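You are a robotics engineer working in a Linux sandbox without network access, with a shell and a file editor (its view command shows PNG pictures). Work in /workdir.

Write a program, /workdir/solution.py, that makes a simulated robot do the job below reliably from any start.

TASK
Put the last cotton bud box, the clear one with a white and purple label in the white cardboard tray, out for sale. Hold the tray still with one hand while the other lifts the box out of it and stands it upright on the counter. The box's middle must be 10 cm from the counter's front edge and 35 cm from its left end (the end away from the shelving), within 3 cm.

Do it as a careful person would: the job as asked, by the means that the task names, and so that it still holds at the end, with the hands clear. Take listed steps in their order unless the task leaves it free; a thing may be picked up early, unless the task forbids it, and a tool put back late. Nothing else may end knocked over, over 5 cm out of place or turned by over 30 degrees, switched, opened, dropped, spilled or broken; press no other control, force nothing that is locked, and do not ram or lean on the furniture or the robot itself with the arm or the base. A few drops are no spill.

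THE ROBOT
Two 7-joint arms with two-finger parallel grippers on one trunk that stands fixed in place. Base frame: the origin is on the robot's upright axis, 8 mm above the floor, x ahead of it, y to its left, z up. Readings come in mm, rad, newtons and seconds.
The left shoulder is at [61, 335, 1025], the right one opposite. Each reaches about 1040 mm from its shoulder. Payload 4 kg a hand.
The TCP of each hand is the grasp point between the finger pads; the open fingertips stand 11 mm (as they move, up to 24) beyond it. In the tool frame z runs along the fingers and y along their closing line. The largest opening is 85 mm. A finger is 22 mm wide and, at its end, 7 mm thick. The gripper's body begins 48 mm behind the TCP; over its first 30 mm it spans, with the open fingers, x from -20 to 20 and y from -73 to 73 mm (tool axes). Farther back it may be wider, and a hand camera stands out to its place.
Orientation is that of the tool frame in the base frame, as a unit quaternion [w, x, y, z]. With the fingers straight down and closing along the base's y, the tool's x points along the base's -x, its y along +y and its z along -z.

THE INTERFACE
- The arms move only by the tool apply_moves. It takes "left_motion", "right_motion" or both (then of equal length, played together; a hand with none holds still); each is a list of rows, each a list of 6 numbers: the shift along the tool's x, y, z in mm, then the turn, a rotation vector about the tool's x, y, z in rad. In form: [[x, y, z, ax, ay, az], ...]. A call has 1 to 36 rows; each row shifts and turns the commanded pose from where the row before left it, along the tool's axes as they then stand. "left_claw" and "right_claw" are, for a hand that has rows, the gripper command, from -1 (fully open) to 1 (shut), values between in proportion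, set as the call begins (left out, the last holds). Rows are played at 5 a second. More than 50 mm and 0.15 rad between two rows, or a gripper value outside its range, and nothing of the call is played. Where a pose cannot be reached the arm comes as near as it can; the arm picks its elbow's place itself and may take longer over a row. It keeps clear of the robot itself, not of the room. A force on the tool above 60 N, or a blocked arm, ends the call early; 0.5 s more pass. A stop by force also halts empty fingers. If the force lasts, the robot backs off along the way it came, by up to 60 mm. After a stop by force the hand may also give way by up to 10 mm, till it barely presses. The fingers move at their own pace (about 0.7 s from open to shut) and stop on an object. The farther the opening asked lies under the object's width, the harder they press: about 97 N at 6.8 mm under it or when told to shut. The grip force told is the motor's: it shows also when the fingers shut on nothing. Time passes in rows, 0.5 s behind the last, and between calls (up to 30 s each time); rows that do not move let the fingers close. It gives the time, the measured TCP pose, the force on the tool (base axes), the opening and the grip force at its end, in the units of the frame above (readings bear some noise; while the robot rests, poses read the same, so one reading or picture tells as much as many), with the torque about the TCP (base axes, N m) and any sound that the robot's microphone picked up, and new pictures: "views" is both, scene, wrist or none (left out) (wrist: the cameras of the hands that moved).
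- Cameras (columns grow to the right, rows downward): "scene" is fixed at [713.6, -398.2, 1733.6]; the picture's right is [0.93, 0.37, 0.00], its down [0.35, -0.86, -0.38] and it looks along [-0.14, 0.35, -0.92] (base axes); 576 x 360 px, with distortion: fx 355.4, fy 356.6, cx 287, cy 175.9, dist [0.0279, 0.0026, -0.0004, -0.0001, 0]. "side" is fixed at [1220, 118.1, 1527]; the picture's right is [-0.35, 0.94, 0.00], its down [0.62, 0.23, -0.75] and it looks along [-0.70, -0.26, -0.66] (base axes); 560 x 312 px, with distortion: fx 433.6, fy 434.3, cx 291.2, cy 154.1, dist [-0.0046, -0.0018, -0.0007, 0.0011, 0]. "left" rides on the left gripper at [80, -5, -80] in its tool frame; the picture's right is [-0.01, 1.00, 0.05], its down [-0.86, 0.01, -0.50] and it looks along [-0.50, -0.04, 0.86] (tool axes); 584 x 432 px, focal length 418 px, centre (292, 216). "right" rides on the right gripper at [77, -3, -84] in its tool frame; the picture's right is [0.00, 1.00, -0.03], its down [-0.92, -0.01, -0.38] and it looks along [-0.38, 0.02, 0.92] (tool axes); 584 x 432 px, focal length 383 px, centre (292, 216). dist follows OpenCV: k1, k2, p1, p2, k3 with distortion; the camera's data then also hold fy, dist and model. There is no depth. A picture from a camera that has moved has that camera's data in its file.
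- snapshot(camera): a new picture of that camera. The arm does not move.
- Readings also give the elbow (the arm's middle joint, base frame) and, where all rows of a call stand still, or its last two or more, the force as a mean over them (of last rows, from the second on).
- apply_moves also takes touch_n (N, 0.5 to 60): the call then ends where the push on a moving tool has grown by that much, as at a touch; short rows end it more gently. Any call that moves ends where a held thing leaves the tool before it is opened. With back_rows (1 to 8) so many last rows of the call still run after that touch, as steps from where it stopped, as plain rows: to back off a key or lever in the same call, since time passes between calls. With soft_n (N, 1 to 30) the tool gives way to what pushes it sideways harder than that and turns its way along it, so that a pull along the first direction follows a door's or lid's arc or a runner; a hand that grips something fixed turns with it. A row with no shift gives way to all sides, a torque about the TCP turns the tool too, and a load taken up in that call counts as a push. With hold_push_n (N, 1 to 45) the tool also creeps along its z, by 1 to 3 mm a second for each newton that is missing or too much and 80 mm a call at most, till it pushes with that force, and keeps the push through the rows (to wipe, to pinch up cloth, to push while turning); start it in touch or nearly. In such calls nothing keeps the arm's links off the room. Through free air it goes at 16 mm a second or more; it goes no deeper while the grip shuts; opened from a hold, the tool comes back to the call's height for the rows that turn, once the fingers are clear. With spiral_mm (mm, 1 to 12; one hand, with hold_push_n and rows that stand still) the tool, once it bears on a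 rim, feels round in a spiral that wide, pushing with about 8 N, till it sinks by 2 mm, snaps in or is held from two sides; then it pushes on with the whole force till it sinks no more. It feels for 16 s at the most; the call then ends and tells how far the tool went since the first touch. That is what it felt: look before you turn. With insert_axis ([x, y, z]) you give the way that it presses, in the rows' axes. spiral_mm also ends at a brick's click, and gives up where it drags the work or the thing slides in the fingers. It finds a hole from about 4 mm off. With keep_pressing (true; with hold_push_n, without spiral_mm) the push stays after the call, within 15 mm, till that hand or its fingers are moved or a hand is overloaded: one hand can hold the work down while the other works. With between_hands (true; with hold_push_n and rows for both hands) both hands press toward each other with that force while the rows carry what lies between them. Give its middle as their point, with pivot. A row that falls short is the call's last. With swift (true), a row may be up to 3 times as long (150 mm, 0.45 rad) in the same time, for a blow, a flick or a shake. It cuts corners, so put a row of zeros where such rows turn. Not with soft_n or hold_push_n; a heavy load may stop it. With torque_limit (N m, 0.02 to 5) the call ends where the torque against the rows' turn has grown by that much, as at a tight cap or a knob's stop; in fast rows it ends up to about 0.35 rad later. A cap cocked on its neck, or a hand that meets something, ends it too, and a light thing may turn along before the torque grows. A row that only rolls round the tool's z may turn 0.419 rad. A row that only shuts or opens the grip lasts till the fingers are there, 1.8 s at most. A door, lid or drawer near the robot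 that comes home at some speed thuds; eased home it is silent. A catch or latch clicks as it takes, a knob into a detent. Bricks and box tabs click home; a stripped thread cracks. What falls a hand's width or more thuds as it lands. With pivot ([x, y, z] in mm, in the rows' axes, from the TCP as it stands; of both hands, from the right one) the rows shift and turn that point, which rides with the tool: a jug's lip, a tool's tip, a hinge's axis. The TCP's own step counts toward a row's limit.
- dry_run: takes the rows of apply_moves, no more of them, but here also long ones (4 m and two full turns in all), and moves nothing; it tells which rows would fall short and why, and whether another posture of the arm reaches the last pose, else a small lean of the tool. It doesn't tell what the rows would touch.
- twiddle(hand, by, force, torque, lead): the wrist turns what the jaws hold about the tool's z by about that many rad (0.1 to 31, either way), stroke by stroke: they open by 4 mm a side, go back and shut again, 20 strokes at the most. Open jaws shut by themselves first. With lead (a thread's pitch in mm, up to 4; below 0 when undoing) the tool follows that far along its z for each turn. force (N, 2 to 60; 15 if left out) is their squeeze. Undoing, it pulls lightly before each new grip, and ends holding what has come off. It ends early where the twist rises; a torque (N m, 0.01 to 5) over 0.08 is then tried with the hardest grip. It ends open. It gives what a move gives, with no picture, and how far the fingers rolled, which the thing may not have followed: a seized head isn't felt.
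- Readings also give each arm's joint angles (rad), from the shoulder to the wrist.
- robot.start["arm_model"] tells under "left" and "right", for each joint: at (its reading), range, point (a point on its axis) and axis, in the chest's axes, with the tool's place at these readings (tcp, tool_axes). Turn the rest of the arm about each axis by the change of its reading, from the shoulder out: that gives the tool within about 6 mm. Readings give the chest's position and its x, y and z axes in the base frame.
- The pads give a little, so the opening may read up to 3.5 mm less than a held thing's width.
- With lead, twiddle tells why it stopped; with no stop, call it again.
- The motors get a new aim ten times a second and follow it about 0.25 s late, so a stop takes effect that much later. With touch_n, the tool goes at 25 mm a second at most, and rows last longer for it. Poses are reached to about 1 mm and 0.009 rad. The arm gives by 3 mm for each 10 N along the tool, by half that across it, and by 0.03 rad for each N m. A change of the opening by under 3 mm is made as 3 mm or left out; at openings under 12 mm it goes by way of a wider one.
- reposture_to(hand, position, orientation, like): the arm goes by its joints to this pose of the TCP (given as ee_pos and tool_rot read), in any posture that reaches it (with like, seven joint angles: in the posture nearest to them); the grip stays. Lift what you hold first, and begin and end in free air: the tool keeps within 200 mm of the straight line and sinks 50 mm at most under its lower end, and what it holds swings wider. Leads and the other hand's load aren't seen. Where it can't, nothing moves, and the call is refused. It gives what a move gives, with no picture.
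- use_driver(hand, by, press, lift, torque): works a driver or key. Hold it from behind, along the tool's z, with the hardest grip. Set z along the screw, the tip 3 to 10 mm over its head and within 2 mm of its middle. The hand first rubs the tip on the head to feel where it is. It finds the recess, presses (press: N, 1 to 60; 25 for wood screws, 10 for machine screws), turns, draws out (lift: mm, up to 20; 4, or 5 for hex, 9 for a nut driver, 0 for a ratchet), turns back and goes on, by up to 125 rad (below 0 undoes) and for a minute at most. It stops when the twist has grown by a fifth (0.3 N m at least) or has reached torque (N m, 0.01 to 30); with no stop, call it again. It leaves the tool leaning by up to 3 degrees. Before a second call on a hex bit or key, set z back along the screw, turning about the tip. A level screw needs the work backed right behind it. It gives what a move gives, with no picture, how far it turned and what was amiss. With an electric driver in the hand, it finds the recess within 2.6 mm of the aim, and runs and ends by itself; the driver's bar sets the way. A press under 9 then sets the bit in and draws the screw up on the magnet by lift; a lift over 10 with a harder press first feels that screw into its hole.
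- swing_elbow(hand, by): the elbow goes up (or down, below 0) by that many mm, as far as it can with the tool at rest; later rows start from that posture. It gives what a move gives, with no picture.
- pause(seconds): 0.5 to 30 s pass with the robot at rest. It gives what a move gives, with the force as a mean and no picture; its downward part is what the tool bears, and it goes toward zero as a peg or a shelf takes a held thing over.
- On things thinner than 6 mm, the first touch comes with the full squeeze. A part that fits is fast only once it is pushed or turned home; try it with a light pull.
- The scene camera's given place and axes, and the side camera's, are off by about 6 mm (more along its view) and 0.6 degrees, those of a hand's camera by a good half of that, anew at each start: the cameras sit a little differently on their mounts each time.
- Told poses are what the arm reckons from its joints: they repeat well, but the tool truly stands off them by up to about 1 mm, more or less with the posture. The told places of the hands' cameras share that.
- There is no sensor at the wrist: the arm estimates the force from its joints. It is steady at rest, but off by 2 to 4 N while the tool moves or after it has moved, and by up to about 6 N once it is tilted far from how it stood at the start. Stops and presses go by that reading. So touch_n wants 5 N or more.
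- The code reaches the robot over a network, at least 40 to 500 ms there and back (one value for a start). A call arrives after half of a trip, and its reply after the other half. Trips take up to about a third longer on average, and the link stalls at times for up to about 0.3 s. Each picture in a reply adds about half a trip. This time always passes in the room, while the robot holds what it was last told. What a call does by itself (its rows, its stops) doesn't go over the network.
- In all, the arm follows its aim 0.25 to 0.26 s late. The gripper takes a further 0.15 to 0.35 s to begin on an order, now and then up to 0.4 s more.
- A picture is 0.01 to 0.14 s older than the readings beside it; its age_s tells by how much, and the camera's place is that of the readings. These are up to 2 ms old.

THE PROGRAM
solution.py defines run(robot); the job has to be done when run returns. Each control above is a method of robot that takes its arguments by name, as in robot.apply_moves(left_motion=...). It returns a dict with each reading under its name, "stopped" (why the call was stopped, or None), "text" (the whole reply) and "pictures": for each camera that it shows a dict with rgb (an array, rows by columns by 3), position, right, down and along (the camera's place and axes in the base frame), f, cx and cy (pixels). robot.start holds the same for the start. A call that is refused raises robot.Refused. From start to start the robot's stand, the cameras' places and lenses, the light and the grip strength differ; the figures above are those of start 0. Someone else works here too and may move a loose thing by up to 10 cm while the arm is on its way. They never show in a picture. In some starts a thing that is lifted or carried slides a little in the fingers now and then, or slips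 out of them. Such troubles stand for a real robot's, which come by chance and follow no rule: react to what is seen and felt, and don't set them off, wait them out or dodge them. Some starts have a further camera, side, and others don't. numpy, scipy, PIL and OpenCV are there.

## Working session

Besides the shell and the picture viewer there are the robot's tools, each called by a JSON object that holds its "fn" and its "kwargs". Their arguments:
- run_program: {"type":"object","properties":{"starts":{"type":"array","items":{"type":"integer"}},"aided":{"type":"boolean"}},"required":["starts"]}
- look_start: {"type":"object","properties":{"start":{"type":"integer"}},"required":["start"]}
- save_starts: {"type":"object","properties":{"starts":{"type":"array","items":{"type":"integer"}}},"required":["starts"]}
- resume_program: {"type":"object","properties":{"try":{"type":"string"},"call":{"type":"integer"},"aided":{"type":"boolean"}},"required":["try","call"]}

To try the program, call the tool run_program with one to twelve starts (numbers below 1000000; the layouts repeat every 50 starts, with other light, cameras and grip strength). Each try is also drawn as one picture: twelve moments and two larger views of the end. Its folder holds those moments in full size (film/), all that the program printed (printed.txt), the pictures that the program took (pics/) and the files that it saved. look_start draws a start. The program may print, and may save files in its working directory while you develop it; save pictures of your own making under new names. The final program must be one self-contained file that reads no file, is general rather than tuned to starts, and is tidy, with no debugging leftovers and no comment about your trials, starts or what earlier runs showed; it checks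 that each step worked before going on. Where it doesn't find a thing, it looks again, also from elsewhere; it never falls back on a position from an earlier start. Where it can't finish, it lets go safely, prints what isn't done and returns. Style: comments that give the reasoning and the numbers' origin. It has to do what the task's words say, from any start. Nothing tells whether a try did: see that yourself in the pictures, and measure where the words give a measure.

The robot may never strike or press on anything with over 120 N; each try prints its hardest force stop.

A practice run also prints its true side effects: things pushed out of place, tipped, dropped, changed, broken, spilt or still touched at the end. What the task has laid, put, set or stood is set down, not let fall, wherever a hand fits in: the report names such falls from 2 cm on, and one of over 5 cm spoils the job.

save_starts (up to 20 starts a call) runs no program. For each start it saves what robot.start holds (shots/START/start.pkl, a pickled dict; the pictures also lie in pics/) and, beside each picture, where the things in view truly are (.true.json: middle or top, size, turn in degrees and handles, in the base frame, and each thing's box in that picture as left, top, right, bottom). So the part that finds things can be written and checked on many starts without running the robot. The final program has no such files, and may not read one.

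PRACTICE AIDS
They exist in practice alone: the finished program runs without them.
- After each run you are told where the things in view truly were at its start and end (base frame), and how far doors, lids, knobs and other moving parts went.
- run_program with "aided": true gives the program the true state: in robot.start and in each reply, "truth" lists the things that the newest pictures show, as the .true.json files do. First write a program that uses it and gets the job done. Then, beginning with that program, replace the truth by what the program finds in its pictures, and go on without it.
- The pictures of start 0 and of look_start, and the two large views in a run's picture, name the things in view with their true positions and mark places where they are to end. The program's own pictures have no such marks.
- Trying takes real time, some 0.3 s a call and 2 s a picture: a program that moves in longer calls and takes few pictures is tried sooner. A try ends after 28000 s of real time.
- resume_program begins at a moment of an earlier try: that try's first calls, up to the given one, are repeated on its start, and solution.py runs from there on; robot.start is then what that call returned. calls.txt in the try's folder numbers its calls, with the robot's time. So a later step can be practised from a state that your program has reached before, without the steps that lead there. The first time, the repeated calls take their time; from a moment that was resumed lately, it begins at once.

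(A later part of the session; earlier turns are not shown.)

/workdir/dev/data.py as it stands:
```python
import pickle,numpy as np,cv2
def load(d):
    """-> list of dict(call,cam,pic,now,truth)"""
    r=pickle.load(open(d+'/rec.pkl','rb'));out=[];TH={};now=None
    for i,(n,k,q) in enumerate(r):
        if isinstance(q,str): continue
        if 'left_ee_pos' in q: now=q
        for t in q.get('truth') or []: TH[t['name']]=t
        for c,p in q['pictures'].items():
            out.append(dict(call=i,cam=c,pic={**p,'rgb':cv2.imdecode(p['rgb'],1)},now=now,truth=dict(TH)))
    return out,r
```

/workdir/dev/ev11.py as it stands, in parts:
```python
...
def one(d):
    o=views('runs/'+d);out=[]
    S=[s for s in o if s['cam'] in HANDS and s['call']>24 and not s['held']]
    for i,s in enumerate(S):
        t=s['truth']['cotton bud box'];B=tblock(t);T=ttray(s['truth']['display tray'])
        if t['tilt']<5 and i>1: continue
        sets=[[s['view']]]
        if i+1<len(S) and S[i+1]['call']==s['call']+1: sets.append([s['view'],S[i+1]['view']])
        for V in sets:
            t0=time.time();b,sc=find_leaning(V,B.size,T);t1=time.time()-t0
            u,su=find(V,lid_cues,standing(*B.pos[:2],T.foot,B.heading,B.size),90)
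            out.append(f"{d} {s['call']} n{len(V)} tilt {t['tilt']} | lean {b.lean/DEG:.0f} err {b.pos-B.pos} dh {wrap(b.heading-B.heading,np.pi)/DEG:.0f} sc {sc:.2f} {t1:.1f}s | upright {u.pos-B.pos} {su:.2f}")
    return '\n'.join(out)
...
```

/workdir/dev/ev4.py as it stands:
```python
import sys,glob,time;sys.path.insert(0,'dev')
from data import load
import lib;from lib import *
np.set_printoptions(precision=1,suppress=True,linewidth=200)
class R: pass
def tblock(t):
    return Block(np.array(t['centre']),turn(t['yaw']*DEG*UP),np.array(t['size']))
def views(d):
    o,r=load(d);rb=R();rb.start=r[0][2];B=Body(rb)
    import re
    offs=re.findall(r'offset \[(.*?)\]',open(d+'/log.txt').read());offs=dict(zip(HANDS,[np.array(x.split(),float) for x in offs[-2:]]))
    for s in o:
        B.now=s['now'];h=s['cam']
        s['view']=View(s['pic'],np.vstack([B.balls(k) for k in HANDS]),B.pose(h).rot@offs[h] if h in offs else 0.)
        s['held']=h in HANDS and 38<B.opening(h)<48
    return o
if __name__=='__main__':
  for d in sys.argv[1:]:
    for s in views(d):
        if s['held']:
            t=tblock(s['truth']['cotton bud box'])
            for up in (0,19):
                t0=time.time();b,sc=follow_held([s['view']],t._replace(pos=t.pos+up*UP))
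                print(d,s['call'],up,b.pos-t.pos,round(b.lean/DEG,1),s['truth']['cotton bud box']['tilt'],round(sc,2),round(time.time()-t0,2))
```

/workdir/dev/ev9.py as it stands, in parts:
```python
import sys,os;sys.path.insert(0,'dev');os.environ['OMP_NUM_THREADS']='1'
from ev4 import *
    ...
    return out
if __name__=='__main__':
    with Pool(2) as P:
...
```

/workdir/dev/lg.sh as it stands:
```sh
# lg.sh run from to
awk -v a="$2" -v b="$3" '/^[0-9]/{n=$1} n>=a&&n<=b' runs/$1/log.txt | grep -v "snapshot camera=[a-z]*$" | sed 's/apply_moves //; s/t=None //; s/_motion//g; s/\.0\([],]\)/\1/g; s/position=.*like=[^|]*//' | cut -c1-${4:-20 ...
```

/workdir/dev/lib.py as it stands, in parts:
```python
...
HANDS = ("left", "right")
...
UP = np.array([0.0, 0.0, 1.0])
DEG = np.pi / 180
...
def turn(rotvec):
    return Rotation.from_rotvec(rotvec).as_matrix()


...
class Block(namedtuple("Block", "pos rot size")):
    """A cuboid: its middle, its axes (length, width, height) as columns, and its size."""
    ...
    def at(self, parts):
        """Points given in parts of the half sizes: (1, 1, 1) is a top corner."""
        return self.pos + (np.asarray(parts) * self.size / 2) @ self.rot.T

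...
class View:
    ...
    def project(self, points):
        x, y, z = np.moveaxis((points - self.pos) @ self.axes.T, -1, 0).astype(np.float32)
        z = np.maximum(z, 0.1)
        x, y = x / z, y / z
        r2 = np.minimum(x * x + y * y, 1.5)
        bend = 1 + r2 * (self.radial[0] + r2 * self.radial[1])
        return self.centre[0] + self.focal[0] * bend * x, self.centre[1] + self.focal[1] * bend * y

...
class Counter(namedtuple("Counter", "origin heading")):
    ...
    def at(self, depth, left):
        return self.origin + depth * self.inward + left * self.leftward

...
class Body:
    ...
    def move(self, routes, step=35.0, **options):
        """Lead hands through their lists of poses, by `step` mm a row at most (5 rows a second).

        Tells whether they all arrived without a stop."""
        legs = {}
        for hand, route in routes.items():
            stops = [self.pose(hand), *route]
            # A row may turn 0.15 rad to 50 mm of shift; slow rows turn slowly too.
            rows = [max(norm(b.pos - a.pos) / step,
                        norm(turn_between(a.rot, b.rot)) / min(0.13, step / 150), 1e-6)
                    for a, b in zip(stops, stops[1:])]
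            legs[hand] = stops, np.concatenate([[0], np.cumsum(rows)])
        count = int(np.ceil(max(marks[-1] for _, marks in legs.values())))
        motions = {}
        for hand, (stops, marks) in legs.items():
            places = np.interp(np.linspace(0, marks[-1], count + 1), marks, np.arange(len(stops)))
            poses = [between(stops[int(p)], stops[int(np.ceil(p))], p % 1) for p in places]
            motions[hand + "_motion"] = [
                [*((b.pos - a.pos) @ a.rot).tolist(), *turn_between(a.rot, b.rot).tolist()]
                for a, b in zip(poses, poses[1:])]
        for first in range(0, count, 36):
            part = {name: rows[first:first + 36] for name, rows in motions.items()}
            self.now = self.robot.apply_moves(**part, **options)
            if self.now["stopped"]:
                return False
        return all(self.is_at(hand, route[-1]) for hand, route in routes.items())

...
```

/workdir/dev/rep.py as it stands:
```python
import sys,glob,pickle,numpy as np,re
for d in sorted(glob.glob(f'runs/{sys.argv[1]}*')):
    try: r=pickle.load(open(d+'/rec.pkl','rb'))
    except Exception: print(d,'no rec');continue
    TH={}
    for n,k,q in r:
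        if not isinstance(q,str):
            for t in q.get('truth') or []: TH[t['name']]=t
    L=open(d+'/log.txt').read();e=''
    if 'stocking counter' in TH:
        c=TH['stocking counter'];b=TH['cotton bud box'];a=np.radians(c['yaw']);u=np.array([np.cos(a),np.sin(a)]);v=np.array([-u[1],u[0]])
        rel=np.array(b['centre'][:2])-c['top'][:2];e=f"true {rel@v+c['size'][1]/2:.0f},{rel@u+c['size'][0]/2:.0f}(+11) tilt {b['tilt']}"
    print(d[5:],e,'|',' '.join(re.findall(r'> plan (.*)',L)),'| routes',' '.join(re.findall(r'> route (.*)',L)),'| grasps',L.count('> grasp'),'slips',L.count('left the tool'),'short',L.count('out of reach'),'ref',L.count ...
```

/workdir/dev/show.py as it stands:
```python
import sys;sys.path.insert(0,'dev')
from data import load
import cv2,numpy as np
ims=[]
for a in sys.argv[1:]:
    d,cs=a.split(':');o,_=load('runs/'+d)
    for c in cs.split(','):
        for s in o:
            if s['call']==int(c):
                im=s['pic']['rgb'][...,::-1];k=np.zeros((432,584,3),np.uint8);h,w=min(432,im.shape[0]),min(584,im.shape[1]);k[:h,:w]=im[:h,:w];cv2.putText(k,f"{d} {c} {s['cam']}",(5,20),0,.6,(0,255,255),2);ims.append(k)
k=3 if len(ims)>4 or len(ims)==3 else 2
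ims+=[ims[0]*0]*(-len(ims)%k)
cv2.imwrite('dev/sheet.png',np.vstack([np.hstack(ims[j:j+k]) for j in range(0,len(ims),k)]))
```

{"fn": "run_program", "kwargs": {"starts": [5,16,2,14,15,20,26,35], "aided": true}}

```text
start 5: the program ran to its end; ended at 175 s after 75 calls; force stops 0; side effects: none; picture: runs/013_start5/film.png
truly, at the start (base frame, mm): display tray middle [778.0, -218.0, 800.0], turned -21.0 degrees; cotton bud box middle [778.0, -218.0, 824.0], turned -111.0 degrees; stocking counter top [1006.0, -260.0, 783.0], turned -96.0 degrees
truly, at the end (base frame, mm): display tray middle [778.0, -220.0, 800.0], turned -21.0 degrees; cotton bud box middle [775.0, 98.0, 820.0], turned -28.0 degrees; stocking counter top [1006.0, -260.0, 783.0], turned -96.0 degrees; counter scale tare button middle [978.0, 154.0, 803.0], slid to -0.0 (shut 0.0, open 2.0); labeller trigger middle [945.0, -49.0, 803.0], turned to -0.0 degrees (shut 0.0, open 15.0); labeller units dial middle [1012.0, -9.0, 829.0], turned to 0.0 degrees (shut 0.0, open 270.0); labeller tens dial middle [1035.0, 23.0, 829.0], turned to 60.0 degrees (shut 0.0, open 270.0); price labeller middle [1009.0, -30.0, 803.0], turned -126.0 degrees; labeller hundreds dial middle [1059.0, 55.0, 829.0], turned to 30.0 degrees (shut 0.0, open 270.0); face cream carton middle [998.0, 358.0, 837.0], turned -86.0 degrees; labels drawer middle [798.0, -115.0, 643.0], slid to 48.6 (shut 0.0, open 374.0); counter scale middle [1069.0, 197.0, 792.0], turned -96.0 degrees; price label roll middle [1063.0, -36.0, 800.0], turned -126.0 degrees
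truly, parts that move: counter scale tare button slides from 0 (shut) to 2 (open) mm: -0 at the start, -0 to -0 on the way, -0 at the end; labeller trigger turns from 0 (shut) to 15 (open) degrees: -0 at the start, -0 to -0 on the way, -0 at the end; labels drawer slides from 0 (shut) to 374 (open) mm: 48.6 at the start, 48.6 to 48.6 on the way, 48.6 at the end; labeller units dial turns from 0 (shut) to 270 (open) degrees: 0 at the start, 0 to 0 on the way, 0 at the end; labeller tens dial turns from 0 (shut) to 270 (open) degrees: 60 at the start, 60 to 60 on the way, 60 at the end; labeller hundreds dial turns from 0 (shut) to 270 (open) degrees: 30 at the start, 30 to 30 on the way, 30 at the end; counter cupboard door turns from 0 (shut) to 115 (open) degrees: 22.2 at the start, 22.2 to 22.2 on the way, 22.2 at the end
The box stands 92 mm from the front edge and 347 mm from the left end.

start 16: the program ran to its end; ended at 155 s after 74 calls; force stops 0; side effects: none; picture: runs/013_start16/film.png
truly, at the start (base frame, mm): display tray middle [781.0, -135.0, 822.0], turned -10.0 degrees; cotton bud box middle [781.0, -135.0, 846.0], turned -100.0 degrees; stocking counter top [1022.0, -175.0, 804.0], turned -93.0 degrees
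truly, at the end (base frame, mm): display tray middle [781.0, -136.0, 822.0], turned -9.0 degrees; cotton bud box middle [770.0, 182.0, 842.0], turned -87.0 degrees; stocking counter top [1022.0, -175.0, 804.0], turned -93.0 degrees; labeller hundreds dial middle [972.0, 137.0, 852.0], turned to 30.0 degrees (shut 0.0, open 270.0); counter scale tare button middle [969.0, 242.0, 823.0], slid to -0.0 (shut 0.0, open 2.0); labeller tens dial middle [993.0, 103.0, 852.0], turned to 60.0 degrees (shut 0.0, open 270.0); labeller units dial middle [1014.0, 70.0, 852.0], turned to 0.0 degrees (shut 0.0, open 270.0); price labeller middle [1032.0, 58.0, 824.0], turned -58.0 degrees; face cream carton middle [973.0, 448.0, 859.0], turned -83.0 degrees; counter scale middle [1056.0, 290.0, 813.0], turned -93.0 degrees; price label roll middle [1059.0, 107.0, 822.0], turned -58.0 degrees
truly, parts that move: counter scale tare button slides from 0 (shut) to 2 (open) mm: -0 at the start, -0 to -0 on the way, -0 at the end; labeller hundreds dial turns from 0 (shut) to 270 (open) degrees: 30 at the start, 30 to 30 on the way, 30 at the end; labels drawer slides from 0 (shut) to 383 (open) mm: 0 at the start, 0 to 0 on the way, 0 at the end; labeller trigger turns from 0 (shut) to 15 (open) degrees: -0 at the start, -0 to -0 on the way, -0 at the end; labeller units dial turns from 0 (shut) to 270 (open) degrees: 0 at the start, 0 to 0 on the way, 0 at the end; labeller tens dial turns from 0 (shut) to 270 (open) degrees: 60 at the start, 60 to 60 on the way, 60 at the end; testers drawer slides from 0 (shut) to 383 (open) mm: 62.2 at the start, 62.2 to 62.2 on the way, 62.2 at the end; print button slides from 0 (shut) to 3 (open) mm: -0 at the start, -0 to -0 on the way, -0 at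 the end
The box stands 102 mm from the front edge and 347 mm from the left end.

start 2: the program ran to its end; ended at 116 s after 55 calls; force stops 0; side effects: none; picture: runs/013_start2/film.png
truly, at the start (base frame, mm): display tray middle [733.0, -238.0, 837.0], turned -14.0 degrees; cotton bud box middle [733.0, -238.0, 862.0], turned -104.0 degrees; stocking counter top [972.0, -293.0, 819.0], turned -95.0 degrees
truly, at the end (base frame, mm): display tray middle [733.0, -238.0, 837.0], turned -15.0 degrees; cotton bud box middle [729.0, 82.0, 858.0], turned -126.0 degrees; stocking counter top [972.0, -293.0, 819.0], turned -95.0 degrees; labeller hundreds dial middle [941.0, 55.0, 868.0], turned to 30.0 degrees (shut 0.0, open 270.0); counter scale tare button middle [935.0, 134.0, 839.0], slid to -0.0 (shut 0.0, open 2.0); labeller tens dial middle [954.0, 17.0, 868.0], turned to 60.0 degrees (shut 0.0, open 270.0); labeller units dial middle [967.0, -22.0, 868.0], turned to 0.0 degrees (shut 0.0, open 270.0); price labeller middle [982.0, -38.0, 840.0], turned -72.0 degrees; face cream carton middle [947.0, 349.0, 876.0], turned -85.0 degrees; counter scale middle [1024.0, 183.0, 829.0], turned -95.0 degrees; labeller trigger middle [960.0, -103.0, 840.0], turned to -0.0 degrees (shut 0.0, open 15.0); price label roll middle [1020.0, 4.0, 837.0], turned -72.0 degrees
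truly, parts that move: labeller trigger turns from 0 (shut) to 15 (open) degrees: -0 at the start, -0 to -0 on the way, -0 at the end; labeller units dial turns from 0 (shut) to 270 (open) degrees: 0 at the start, 0 to 0 on the way, 0 at the end; labels drawer slides from 0 (shut) to 388 (open) mm: 50.4 at the start, 50.4 to 50.4 on the way, 50.4 at the end; labeller tens dial turns from 0 (shut) to 270 (open) degrees: 60 at the start, 60 to 60 on the way, 60 at the end; labeller hundreds dial turns from 0 (shut) to 270 (open) degrees: 30 at the start, 30 to 30 on the way, 30 at the end; counter scale tare button slides from 0 (shut) to 2 (open) mm: -0 at the start, -0 to -0 on the way, -0 at the end; print button slides from 0 (shut) to 3 (open) mm: -0 at the start, -0 to -0 on the way, -0 at the end
The box stands 101 mm from the front edge and 348 mm from the left end.

start 14: the program ran to its end; ended at 105 s after 49 calls; force stops 0; side effects: none; picture: runs/013_start14/film.png
truly, at the start (base frame, mm): display tray middle [744.0, -241.0, 814.0], turned -20.0 degrees; cotton bud box middle [744.0, -241.0, 839.0], turned -110.0 degrees; stocking counter top [977.0, -299.0, 797.0], turned -95.0 degrees
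truly, at the end (base frame, mm): display tray middle [745.0, -241.0, 814.0], turned -20.0 degrees; cotton bud box middle [742.0, 69.0, 835.0], turned -110.0 degrees; stocking counter top [977.0, -299.0, 797.0], turned -95.0 degrees; counter scale tare button middle [941.0, 118.0, 815.0], slid to -0.0 (shut 0.0, open 2.0); labeller hundreds dial middle [988.0, 36.0, 844.0], turned to 30.0 degrees (shut 0.0, open 270.0); labeller tens dial middle [982.0, -3.0, 844.0], turned to 60.0 degrees (shut 0.0, open 270.0); labeller units dial middle [975.0, -43.0, 844.0], turned to 0.0 degrees (shut 0.0, open 270.0); price labeller middle [981.0, -63.0, 817.0], turned -100.0 degrees; labeller trigger middle [932.0, -109.0, 817.0], turned to -0.0 degrees (shut 0.0, open 15.0); face cream carton middle [959.0, 326.0, 852.0], turned -85.0 degrees; counter scale middle [1034.0, 163.0, 806.0], turned -95.0 degrees; price label roll middle [1033.0, -45.0, 814.0], turned -100.0 degrees; labels drawer middle [756.0, -155.0, 655.0], slid to 55.7 (shut 0.0, open 383.0)
truly, parts that move: counter scale tare button slides from 0 (shut) to 2 (open) mm: -0 at the start, -0 to -0 on the way, -0 at the end; labeller trigger turns from 0 (shut) to 15 (open) degrees: -0 at the start, -0 to -0 on the way, -0 at the end; labels drawer slides from 0 (shut) to 383 (open) mm: 55.7 at the start, 55.7 to 55.7 on the way, 55.7 at the end; labeller units dial turns from 0 (shut) to 270 (open) degrees: 0 at the start, 0 to 0 on the way, 0 at the end; labeller tens dial turns from 0 (shut) to 270 (open) degrees: 60 at the start, 60 to 60 on the way, 60 at the end; labeller hundreds dial turns from 0 (shut) to 270 (open) degrees: 30 at the start, 30 to 30 on the way, 30 at the end; print button slides from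 0 (shut) to 3 (open) mm: -0 at the start, -0 to -0 on the way, -0 at the end; scanner power switch slides from 0 (shut) to 14 (open) mm: 14 at the start, 14 to 14 on the way, 14 at the end
The box stands 101 mm from the front edge and 349 mm from the left end.

start 15: the program ran to its end; ended at 188 s after 91 calls; force stops 0; side effects: shelf buds tipped; cotton bud box was let fall 2 cm into its place; picture: runs/013_start15/film.png
truly, at the start (base frame, mm): display tray middle [751.0, -150.0, 816.0], turned -24.0 degrees; cotton bud box middle [751.0, -150.0, 840.0], turned -114.0 degrees; stocking counter top [989.0, -208.0, 798.0], turned -94.0 degrees
truly, at the end (base frame, mm): display tray middle [752.0, -151.0, 816.0], turned -24.0 degrees; cotton bud box middle [780.0, 61.0, 820.0], turned -18.0 degrees; stocking counter top [989.0, -208.0, 798.0], turned -94.0 degrees
truly, parts that move: counter scale tare button slides from 0 (shut) to 2 (open) mm: -0 at the start, -0 to -0 on the way, -0 at the end; labeller hundreds dial turns from 0 (shut) to 270 (open) degrees: 30 at the start, 30 to 30 on the way, 30 at the end; labeller tens dial turns from 0 (shut) to 270 (open) degrees: 60 at the start, 60 to 60 on the way, 60 at the end; labels drawer slides from 0 (shut) to 383 (open) mm: 0 at the start, 0 to 0 on the way, 0 at the end; labeller units dial turns from 0 (shut) to 270 (open) degrees: 0 at the start, 0 to 0 on the way, 0 at the end; labeller trigger turns from 0 (shut) to 15 (open) degrees: -0 at the start, -0 to -0 on the way, -0 at the end; testers drawer slides from 0 (shut) to 383 (open) mm: 0 at the start, 0 to 0 on the way, 0 at the end
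Not done: the box does not stand in its place, because the box was not seen standing or leaning anywhere.

start 20: the program ran to its end; ended at 109 s after 49 calls; force stops 0; side effects: none; picture: runs/013_start20/film.png
truly, at the start (base frame, mm): display tray middle [752.0, -197.0, 840.0], turned -16.0 degrees; cotton bud box middle [752.0, -197.0, 865.0], turned -106.0 degrees; stocking counter top [1008.0, -250.0, 822.0], turned -94.0 degrees
truly, at the end (base frame, mm): display tray middle [750.0, -199.0, 840.0], turned -16.0 degrees; cotton bud box middle [759.0, 120.0, 861.0], turned -126.0 degrees; stocking counter top [1008.0, -250.0, 822.0], turned -94.0 degrees; labeller hundreds dial middle [998.0, 94.0, 870.0], turned to 30.0 degrees (shut 0.0, open 270.0); labeller tens dial middle [998.0, 54.0, 870.0], turned to 60.0 degrees (shut 0.0, open 270.0); labeller units dial middle [998.0, 13.0, 870.0], turned to 0.0 degrees (shut 0.0, open 270.0); price labeller middle [1008.0, -7.0, 843.0], turned -90.0 degrees; labeller trigger middle [967.0, -62.0, 843.0], turned to -0.0 degrees (shut 0.0, open 15.0); counter scale middle [1054.0, 228.0, 831.0], turned -94.0 degrees
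truly, parts that move: labeller trigger turns from 0 (shut) to 15 (open) degrees: -0 at the start, -0 to -0 on the way, -0 at the end; labels drawer slides from 0 (shut) to 388 (open) mm: 0 at the start, 0 to 0 on the way, 0 at the end; labeller units dial turns from 0 (shut) to 270 (open) degrees: 0 at the start, 0 to 0 on the way, 0 at the end; labeller tens dial turns from 0 (shut) to 270 (open) degrees: 60 at the start, 60 to 60 on the way, 60 at the end; labeller hundreds dial turns from 0 (shut) to 270 (open) degrees: 30 at the start, 30 to 30 on the way, 30 at the end; testers drawer slides from 0 (shut) to 388 (open) mm: 0 at the start, 0 to 0 on the way, 0 at the end; counter cupboard door turns from 0 (shut) to 115 (open) degrees: 0 at the start, 0 to 0 on the way, 0 at the end; print button slides from 0 (shut) to 3 (open) mm: -0 at the start, -0 to -0 on the way, -0 at the end
The box stands 104 mm from the front edge and 350 mm from the left end.

start 26: the program ran to its end; ended at 150 s after 75 calls; force stops 0; side effects: none; picture: runs/013_start26/film.png
truly, at the start (base frame, mm): display tray middle [774.0, -135.0, 794.0], turned -10.0 degrees; cotton bud box middle [774.0, -135.0, 818.0], turned -100.0 degrees; stocking counter top [1027.0, -147.0, 777.0], turned -87.0 degrees
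truly, at the end (base frame, mm): display tray middle [774.0, -137.0, 794.0], turned -10.0 degrees; cotton bud box middle [749.0, 156.0, 814.0], turned -89.0 degrees; stocking counter top [1027.0, -147.0, 777.0], turned -87.0 degrees; counter scale tare button middle [932.0, 252.0, 795.0], slid to -0.0 (shut 0.0, open 2.0); labeller hundreds dial middle [982.0, 177.0, 823.0], turned to 30.0 degrees (shut 0.0, open 270.0); labeller tens dial middle [983.0, 138.0, 823.0], turned to 60.0 degrees (shut 0.0, open 270.0); labeller units dial middle [984.0, 99.0, 823.0], turned to 0.0 degrees (shut 0.0, open 270.0); price labeller middle [994.0, 80.0, 797.0], turned -89.0 degrees; labeller trigger middle [956.0, 26.0, 797.0], turned to -0.0 degrees (shut 0.0, open 15.0); label roll middle [690.0, 32.0, 628.0], turned -87.0 degrees; face cream carton middle [914.0, 459.0, 831.0], turned -77.0 degrees; counter scale middle [1010.0, 313.0, 786.0], turned -87.0 degrees; price label roll middle [1041.0, 108.0, 794.0], turned -89.0 degrees; labels drawer middle [776.0, -42.0, 638.0], slid to 71.0 (shut 0.0, open 371.0); label roll middle [696.0, -75.0, 628.0], turned -87.0 degrees
truly, parts that move: counter scale tare button slides from 0 (shut) to 2 (open) mm: -0 at the start, -0 to -0 on the way, -0 at the end; labeller trigger turns from 0 (shut) to 15 (open) degrees: -0 at the start, -0 to -0 on the way, -0 at the end; labels drawer slides from 0 (shut) to 371 (open) mm: 71 at the start, 71 to 71 on the way, 71 at the end; labeller units dial turns from 0 (shut) to 270 (open) degrees: 0 at the start, 0 to 0 on the way, 0 at the end; labeller tens dial turns from 0 (shut) to 270 (open) degrees: 60 at the start, 60 to 60 on the way, 60 at the end; labeller hundreds dial turns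 from 0 (shut) to 270 (open) degrees: 30 at the start, 30 to 30 on the way, 30 at the end; print button slides from 0 (shut) to 3 (open) mm: -0 at the start, -0 to -0 on the way, -0 at the end; printer power switch slides from 0 (shut) to 14 (open) mm: 13.7 at the start, 13.7 to 13.7 on the way, 13.7 at the end
The box stands 100 mm from the front edge and 350 mm from the left end.

start 35: the program ran to its end; ended at 113 s after 57 calls; force stops 0; side effects: none; picture: runs/013_start35/film.png
truly, at the start (base frame, mm): display tray middle [677.0, -182.0, 843.0], turned -20.0 degrees; cotton bud box middle [677.0, -182.0, 868.0], turned -110.0 degrees; stocking counter top [929.0, -242.0, 825.0], turned -95.0 degrees
truly, at the end (base frame, mm): display tray middle [696.0, -112.0, 843.0], turned -20.0 degrees; cotton bud box middle [683.0, 127.0, 863.0], turned -112.0 degrees; stocking counter top [929.0, -242.0, 825.0], turned -95.0 degrees; counter scale tare button middle [881.0, 185.0, 844.0], slid to -0.0 (shut 0.0, open 2.0); labeller hundreds dial middle [904.0, 90.0, 873.0], turned to 30.0 degrees (shut 0.0, open 270.0); labeller tens dial middle [916.0, 51.0, 873.0], turned to 60.0 degrees (shut 0.0, open 270.0); labeller units dial middle [927.0, 11.0, 873.0], turned to 0.0 degrees (shut 0.0, open 270.0); price labeller middle [942.0, -5.0, 845.0], turned -74.0 degrees; face cream carton middle [900.0, 399.0, 881.0], turned -85.0 degrees; counter scale middle [979.0, 235.0, 834.0], turned -95.0 degrees; labeller trigger middle [918.0, -69.0, 845.0], turned to -0.0 degrees (shut 0.0, open 15.0); price label roll middle [982.0, 36.0, 843.0], turned -74.0 degrees
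truly, parts that move: counter scale tare button slides from 0 (shut) to 2 (open) mm: -0 at the start, -0 to -0 on the way, -0 at the end; labeller trigger turns from 0 (shut) to 15 (open) degrees: -0 at the start, -0 to -0 on the way, -0 at the end; labels drawer slides from 0 (shut) to 388 (open) mm: 0 at the start, 0 to 0 on the way, 0 at the end; labeller units dial turns from 0 (shut) to 270 (open) degrees: 0 at the start, 0 to 0 on the way, 0 at the end; labeller tens dial turns from 0 (shut) to 270 (open) degrees: 60 at the start, 60 to 60 on the way, 60 at the end; labeller hundreds dial turns from 0 (shut) to 270 (open) degrees: 30 at the start, 30 to 30 on the way, 30 at the end; print button slides from 0 (shut) to 3 (open) mm: -0 at the start, -0 to -0 on the way, -0 at the end
The box stands 99 mm from the front edge and 353 mm from the left end.
```

```bash
cd /workdir && python dev/rep.py 013; sh dev/lg.sh 013_start15 22 72 250
```

```text
013_start14 true 102,335(+11) tilt 0 | right 73.2 0.0 0.0 | routes 30.3 | grasps 1 slips 0 short 0 ref 0 | 101  349 
013_start15 true 141,427(+11) tilt 90 | right 85.5 0.0 30.0 left 44.8 7.0 0.0 | routes 6.1 | grasps 1 slips 1 short 0 ref 0 | Not done: the box does not stand in its place, because the box was not seen standing or leaning anywhere.
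013_start16 true 98,338(+11) tilt 0 | right 85.5 0.0 30.0 left 24.0 0.0 0.0 | routes 3.9 | grasps 1 slips 0 short 0 ref 0 | 102  347 
013_start2 true 98,338(+11) tilt 0 | right 46.9 0.0 0.0 | routes 16.0 | grasps 2 slips 1 short 0 ref 0 | 101  348 
013_start20 true 98,338(+11) tilt 0 | right 66.7 0.0 0.0 | routes 43.8 | grasps 1 slips 0 short 0 ref 0 | 104  350 
013_start26 true 95,343(+11) tilt 0 | right 86.0 0.0 20.0 left 43.4 7.0 0.0 | routes 2.6 | grasps 1 slips 0 short 0 ref 0 | 100  350 
013_start35 true 95,344(+11) tilt 0 | right 49.7 0.0 0.0 | routes 32.4 21.3 | grasps 1 slips 0 short 0 ref 0 | 99  353 
013_start5 true 92,334(+11) tilt 0 | right 99.5 0.0 40.0 left 69.4 12.0 0.0 | routes 8.7 | grasps 1 slips 0 short 0 ref 0 | 92  347 
   > sight tray [ 750.2 -150.3  815. ] 66.0 54.3
   > sight box [ 750.3 -150.2  839.1] 66.1 0.0 2 40.3
24 t=64.4 left=13 touch_n=8 | l [756.1, -50.5, 838.6] F[-1.5, 0.3, 0.8] w28.5 g0.1
   > sight tray [ 750.2 -150.1  815. ] 65.9 50.1
   > sight box [ 749.4 -151.8  840.8] 66.0 0.0 2 36.6
27 t=67.7 left=2 left_claw=0.96 | l [756, -50.5, 838.6] F[-1.5, 0, 0.9] w2.9 g87.1
28 t=71.1 right=10 touch_n=8 | r [737.2, -178.2, 876.7] F[-1.4, 2.4, 0.8] w85.1 g0.1
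29 t=72.7 right=2 right_claw=-0.14 | r [737.3, -178, 876.7] F[-0.4, 2.4, 0.5] w48.0 g0.1
30 t=75.0 right=8 | r [751.6, -180.8, 877.2] F[-0.3, 0.6, 0.6] w48.3 g0.1 ##  box ([754, -150, 840], -91, 0)
31 t=76.6 right=2 right_claw=-1.0 | r [751.6, -181, 877] F[0, 0.5, 0.8] w85.1 g0.1
32 t=77.9 right=3 | r [746.8, -182.4, 927.4] F[-0.4, 2, -1.6] w85.1 g0.1
33 t=79.5 left=2 left_claw=0.34 | l [756, -50.5, 838.6] F[-0.9, -0.2, 0.8] w28.2 g0.1
34 t=82.0 left=9 | l [673.2, -13.2, 869.6] F[1.4, -1, -1] w28.2 g0.1
35 t=82.8 right=1 | r [740.8, -183.6, 947.6] F[-0.3, 2.4, 1.3] w85.1 g0.0
36 t=84.3 left=4 | l [652.9, -2, 947.7] F[-0.2, 1, -1.6] w28.2 g0.1
37 t=87.2 left=11 | l [539.8, 329.9, 1037.3] F[0.5, -1.2, -1.9] w28.2 g0.0
38 t=90.2 right=12 | r [539.6, -330.4, 1037.7] F[1.4, 2.2, 0.7] w85.1 g0.0
39 t=92.1 left=2 left_claw=-1.0 | l [540, 329.4, 1037.3] F[-0.4, -0.7, -1.9] w85.1 g0.1
40 t=95.4 right=8 | r [664.5, -255.3, 950.8] F[1.9, 1.5, -3] w85.1 g0.0
41 t=98.6 left=12 | l [651.1, -54.4, 951.7] F[0.1, 1.3, -0.7] w85.1 g0.1
   > sight tray [ 750.8 -151.5  815. ] 66.0 54.4
   > sight box [ 753.8 -151.1  839.8] 88.9 0.0 2 44.5
   > plan left 44.8 7.0 0.0
45 t=104.3 right=2 right_claw=0.34 | r [664.5, -255.4, 950.9] F[2.4, 1.1, -3.2] w28.2 g0.2
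46 t=106.4 right=3 | r [669, -183.5, 902.8] F[0.7, 1.9, -2.9] w28.2 g0.1
47 t=108.9 left=5 | l [753, -151.9, 929.7] F[-3, 1.2, -1.6] w85.1 g0.0
   > sight tray [ 749.9 -152.   815. ] 65.9 43.7
   > sight box [ 752.6 -151.1  838.3] 90.1 0.0 2 44.5
50 t=113.7 right=14 touch_n=8 | r [668.1, -182.5, 836.8] F[0.5, 1.8, -2.6] w28.2 g0.0
   > sight tray [ 749.6 -151.3  815. ] 66.1 37.1
   > sight box [ 753.  -152.2  837.2] 89.6 0.0 2 38.5
53 t=117.0 right=2 right_claw=0.96 | r [668.2, -182.6, 837] F[0, 2, -2.8] w2.9 g86.9 ## tray ([752, -150, 816], -24, 0) ##  box ([755, -150, 840], -90, 0)
   > sight box [ 754.  -151.8  838.3] 90.0 0.0 1 49.2
   > grasp left 36.0 7.0 52.0
55 t=120.4 left=11 touch_n=8 | l [754.4, -151.5, 877.2] F[-0.6, 0.9, -0.7] w85.1 g0.1 ## tray ([752, -151, 816], -24, 0) ##  box ([755, -151, 840], -90, 0)
56 t=122.0 left=2 left_claw=0.06 | l [754.5, -151.3, 877.7] F[-1.2, 0.9, -1.1] w43.2 g26.9 ##  box ([755, -151, 840], -83, 0)
58 t=123.9 left=5 | l [753.7, -152, 921] F[-0.7, 0.8, -2.5] w43.2 g26.8 ##  box ([754, -152, 883], -83, 0)
   > route 6.1
59 snapshot camera=left ##  box ([755, -152, 883], -83, 0)
   > in hand [ 753.5 -152.3  881.3] 0.0 95.86303
60 t=129.1 left=19 | l [749.4, 44.9, 905.4] F[0.2, -0.2, -0.5] w40.3 g0.8 !! stopped in row 14 (left hand): the held thing left the tool; the commanded pose is now the measured one ##  box ([780, 61, 820], -18, 90)
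61 t=131.0 left=2 left_claw=-1.0 | l [749.5, 45.1, 905] F[-0.1, -0.4, -0.9] w85.1 g0.0
62 t=132.0 left=2 | l [747.7, 45.7, 928.3] F[-0.1, 1, -0.4] w85.1 g0.0
   > sight box [755.5  56.5 842.4] 170.6 0.0 1 27.4
64 t=134.3 left=4 | l [666.6, 57.6, 1010.3] F[3.1, 1.2, -1.6] w85.1 g0.1
   > sight box [765.1  53.9 831.5] 173.2 0.0 1 19.7
66 t=137.4 right=2 right_claw=0.34 | r [668.2, -181.2, 835.8] F[-0.4, 1.6, -3] w28.2 g0.0
67 t=139.9 right=9 | r [631.8, -263.9, 867] F[-0.6, 2.9, -2.4] w28.2 g0.1
68 t=141.3 right=4 | r [607.3, -267.3, 947.3] F[0, 1.1, -2.7] w28.2 g0.1
69 t=144.5 left=9 | l [540.4, 329.7, 1036.9] F[1.3, -0.5, -0.9] w85.1 g0.1
70 t=147.3 right=10 | r [540.3, -330.5, 1038.1] F[0.8, 2.5, -0.6] w28.2 g0.1
71 t=149.2 right=2 right_claw=-1.0 | r [540.4, -330.4, 1037.8] F[0.5, 2.7, -0.3] w84.8 g0.1
72 t=151.7 right=8 | r [663, -257.7, 949.9] F[1.3, 1.9, 0.2] w84.8 g0.1
```

```bash
cd /workdir && for d in 006_start12 007_start1 007_start2 007_start6 011_start18 012_start22 013_start2; do echo == $d; grep -B3 -A4 "left the tool" runs/$d/log.txt | grep -v "snapshot camera=[a-z]*$" | sed 's/apply_moves //; s/t=None //; s/_motion//g; s/: the held thing left the tool; the commanded pose is now the measured one/ LEFT/; s/## tray ([^)]*)//; s/F\[[^]]*\]//' | cut -c1-190; done
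```

```text
== 006_start12
21 snapshot camera=left !! taken
22 snapshot camera=right !! taken
23 snapshot camera=scene !! taken ##  box ([797.0, -91.0, 834.0], -71.0, 0)
24 t=35.7 left=5 | l [796.7, -91.3, 918.3]  w39.6 g0.5 !! stopped in row 5 (left hand) LEFT ##  box ([803.0, -102.0, 834.0], -75.0, 0)
25 snapshot camera=left !! taken
26 snapshot camera=right !! taken
27 snapshot camera=scene !! taken
28 t=38.9 left=2 left_claw=-1.0 | l [796.7, -91.3, 918.1]  w85.1 g0.0
== 007_start1
24 t=31.5 left=5 | l [696.1, -165.9, 913.0]  w36.6 g0.1 !! stopped in row 5 (left hand) LEFT ##  box ([697.0, -170.0, 833.0], -97.0, 0)
28 t=34.6 left=2 left_claw=-1.0 | l [696.1, -165.9, 913.4]  w85.1 g0.1
== 007_start2
25 t=35.6 right=5 | r [733.2, -238.1, 940.6]  w39.6 g1.6 !! stopped in row 5 (right hand) LEFT ##  box ([733.0, -231.0, 862.0], -99.0, 0)
29 t=38.3 right=2 right_claw=-1.0 | r [733.2, -238.2, 940.5]  w85.1 g0.0
== 007_start6
26 snapshot camera=left ##  box ([775.0, -175.0, 875.0], -93.0, 0)
27 snapshot camera=right ##  box ([775.0, -175.0, 874.0], -93.0, 0)
29 t=43.1 right=29 | r [777.0, 131.4, 890.3]  w36.0 g0.2 !! stopped in row 29 (right hand) LEFT ##  box ([804.0, 124.0, 828.0], -125.0, 0)
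33 t=46.0 right=2 right_claw=-1.0 | r [776.9, 131.3, 890.2]  w85.2 g0.1
== 011_start18
34 t=76.5 left=5 | l [740.4, -46.1, 924.7]  w43.3 g24.9 ##  box ([739.0, -45.0, 890.0], -75.0, 0)
   > in hand [740.7 -46.  888.5] 0.0 95.48466
36 t=81.2 left=15 | l [725.6, 181.1, 905.3]  w34.3 g0.5 !! stopped in row 15 (left hand) LEFT  ##  box ([738.0, 160.0, 843.0], -59.0, 2)
37 t=83.5 left=8 | l [726.1, 181.0, 921.0]  w34.3 g0.1 ##  box ([750.0, 167.0, 848.0], -59.0, 20)
38 t=85.3 left=2 left_claw=-1.0 | l [726.2, 180.6, 919.8]  w85.0 g0.1  ##  box ([742.0, 162.0, 845.0], -59.0, 8)
39 t=86.2 left=2 left_claw=-1.0 | l [726.3, 180.5, 920.0]  w85.0 g0.1
40 t=87.0 left=1 | l [724.3, 181.8, 934.9]  w85.0 g0.2 ##  box ([737.0, 159.0, 843.0], -59.0, 0)
== 012_start22
29 t=66.2 left=2 left_claw=0.07 | l [738.6, -118.5, 874.1]  w43.2 g20.4 ##  box ([739.0, -119.0, 839.0], -78.0, 0)
30 t=67.2 left=2 left_claw=0.16 | l [738.5, -118.3, 874.1]  w43.2 g33.8
32 t=69.0 left=5 | l [737.6, -118.7, 919.7]  w32.3 g0.0 !! stopped in row 5 (left hand) LEFT ##  box ([739.0, -123.0, 839.0], -79.0, 0)
33 t=70.7 left=2 left_claw=-1.0 | l [737.5, -118.9, 919.7]  w85.1 g0.1
34 t=71.6 left=1 | l [736.6, -118.6, 928.7]  w85.1 g0.0
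   > sight box [ 739.  -121.6  836.7] 101.6 51.9
== 013_start2
29 t=66.1 right=11 touch_n=8 | r [733.3, -237.8, 893.7]  w85.1 g0.1  ##  box ([733.0, -238.0, 862.0], -105.0, 0)
30 t=67.8 right=2 right_claw=0.04 | r [733.2, -237.8, 893.7]  w43.9 g26.6
32 t=70.2 right=5 | r [732.8, -238.2, 937.0]  w40.9 g0.0 !! stopped in row 5 (right hand) LEFT ##  box ([735.0, -230.0, 862.0], -106.0, 0)
33 t=71.7 right=2 right_claw=-1.0 | r [732.7, -238.2, 936.9]  w85.1 g0.0
34 t=72.6 right=1 | r [731.5, -238.2, 950.7]  w85.1 g0.1
   > sight box [ 735.  -230.5  860.2] 73.7 0.0 1 57.9
```

```bash
cd /workdir && ls runs/013_start15 runs/013_start15/film; python dev/show.py 013_start15:59,63,65,75
```

```text
runs/013_start15:
calls.txt
film
film.png
log.txt
pics
printed.txt
rec.pkl
solution.py

runs/013_start15/film:
00_0s.png
01_17s.png
02_33s.png
03_41s.png
04_68s.png
05_78s.png
06_95s.png
07_106s.png
08_129s.png
09_147s.png
10_175s.png
11_188s.png
```

View /workdir/dev/sheet.png

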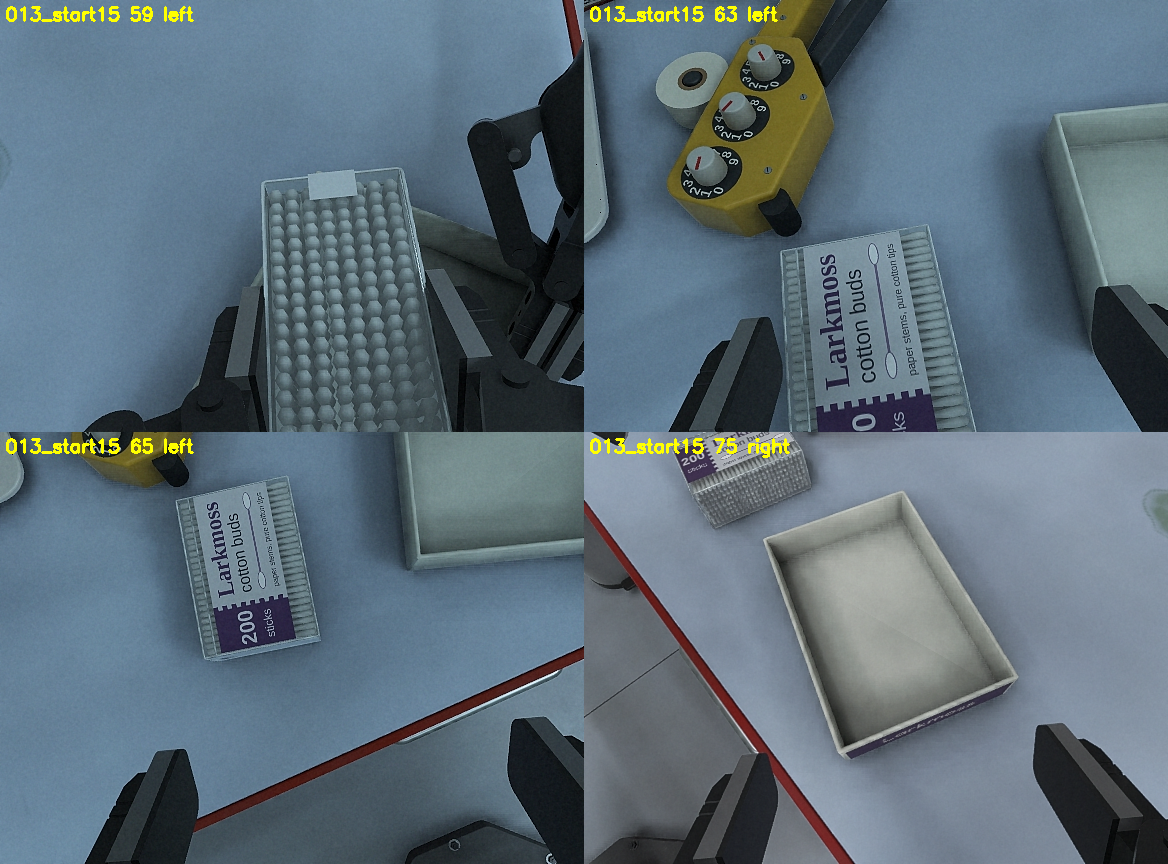

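```bash
cd /workdir && cat > dev/ev12.py <<'E'
import sys,os;sys.path.insert(0,'dev');os.environ['OMP_NUM_THREADS']='1'
from ev9 import *
RUNS=['013_start15','011_start0','011_start1','012_start22','012_start25']
def lying(t):
    return Block(np.array(t['centre'],float),turn(t['yaw']*DEG*UP),np.array(sorted(t['size'])[::-1],float))
def cases(d):
    for s in views('runs/'+d):
        t=s['truth'].get('cotton bud box')
        if s['cam'] in HANDS and t and t['tilt']>80: yield s,t
if __name__=='__main__':
    ims=[]
    for d in RUNS:
        n=0
        for s,t in cases(d):
            B=lying(t);print(d,s['call'],t['size'],t['yaw'],t['centre'])
            g=np.stack(np.meshgrid(np.linspace(-1.25,1.25,500),np.linspace(1.25,-1.25,355)),-1);P=B.at(np.dstack([g,np.ones(g.shape[:2])]))
            u,v=s['view'].project(P)
            if u.min()<0 or v.min()<0 or u.max()>584 or v.max()>432 or n>1: continue
            n+=1
            im=cv2.remap(s['pic']['rgb'][...,::-1].copy(),u.astype(np.float32),v.astype(np.float32),cv2.INTER_CUBIC)
            for x in np.arange(-1,1.01,.5):
                cv2.line(im,(int(250+200*x),0),(int(250+200*x),12),(0,255,255));cv2.line(im,(0,int(177+142*x)),(12,int(177+142*x)),(0,255,255))
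            cv2.putText(im,f"{d} {s['call']}",(5,350),0,.5,(0,255,255),1);ims.append(im)
    ims=ims[:9] if len(ims)<10 else ims[1:10];ims+=[ims[0]*0]*(-len(ims)%3)
    cv2.imwrite('dev/sheet.png',np.vstack([np.hstack(ims[j:j+3]) for j in range(0,len(ims),3)]))
E
python dev/ev12.py | awk '{print $1}' | uniq -c; python dev/ev12.py | sort -u -k1,1
```

```text
     10 013_start15
      5 011_start0
      4 011_start1
      3 012_start22
      3 012_start25
011_start0 65 [107.0, 43.0, 76.0] -54.0 [863.0, -71.0, 813.0]
011_start1 44 [105.0, 42.0, 75.0] -100.0 [692.0, -177.0, 817.0]
012_start22 46 [107.0, 43.0, 76.0] -74.0 [735.0, -137.0, 822.0]
012_start25 38 [105.0, 42.0, 75.0] -75.0 [738.0, -121.0, 817.0]
013_start15 63 [107.0, 43.0, 76.0] -18.0 [780.0, 61.0, 820.0]
```

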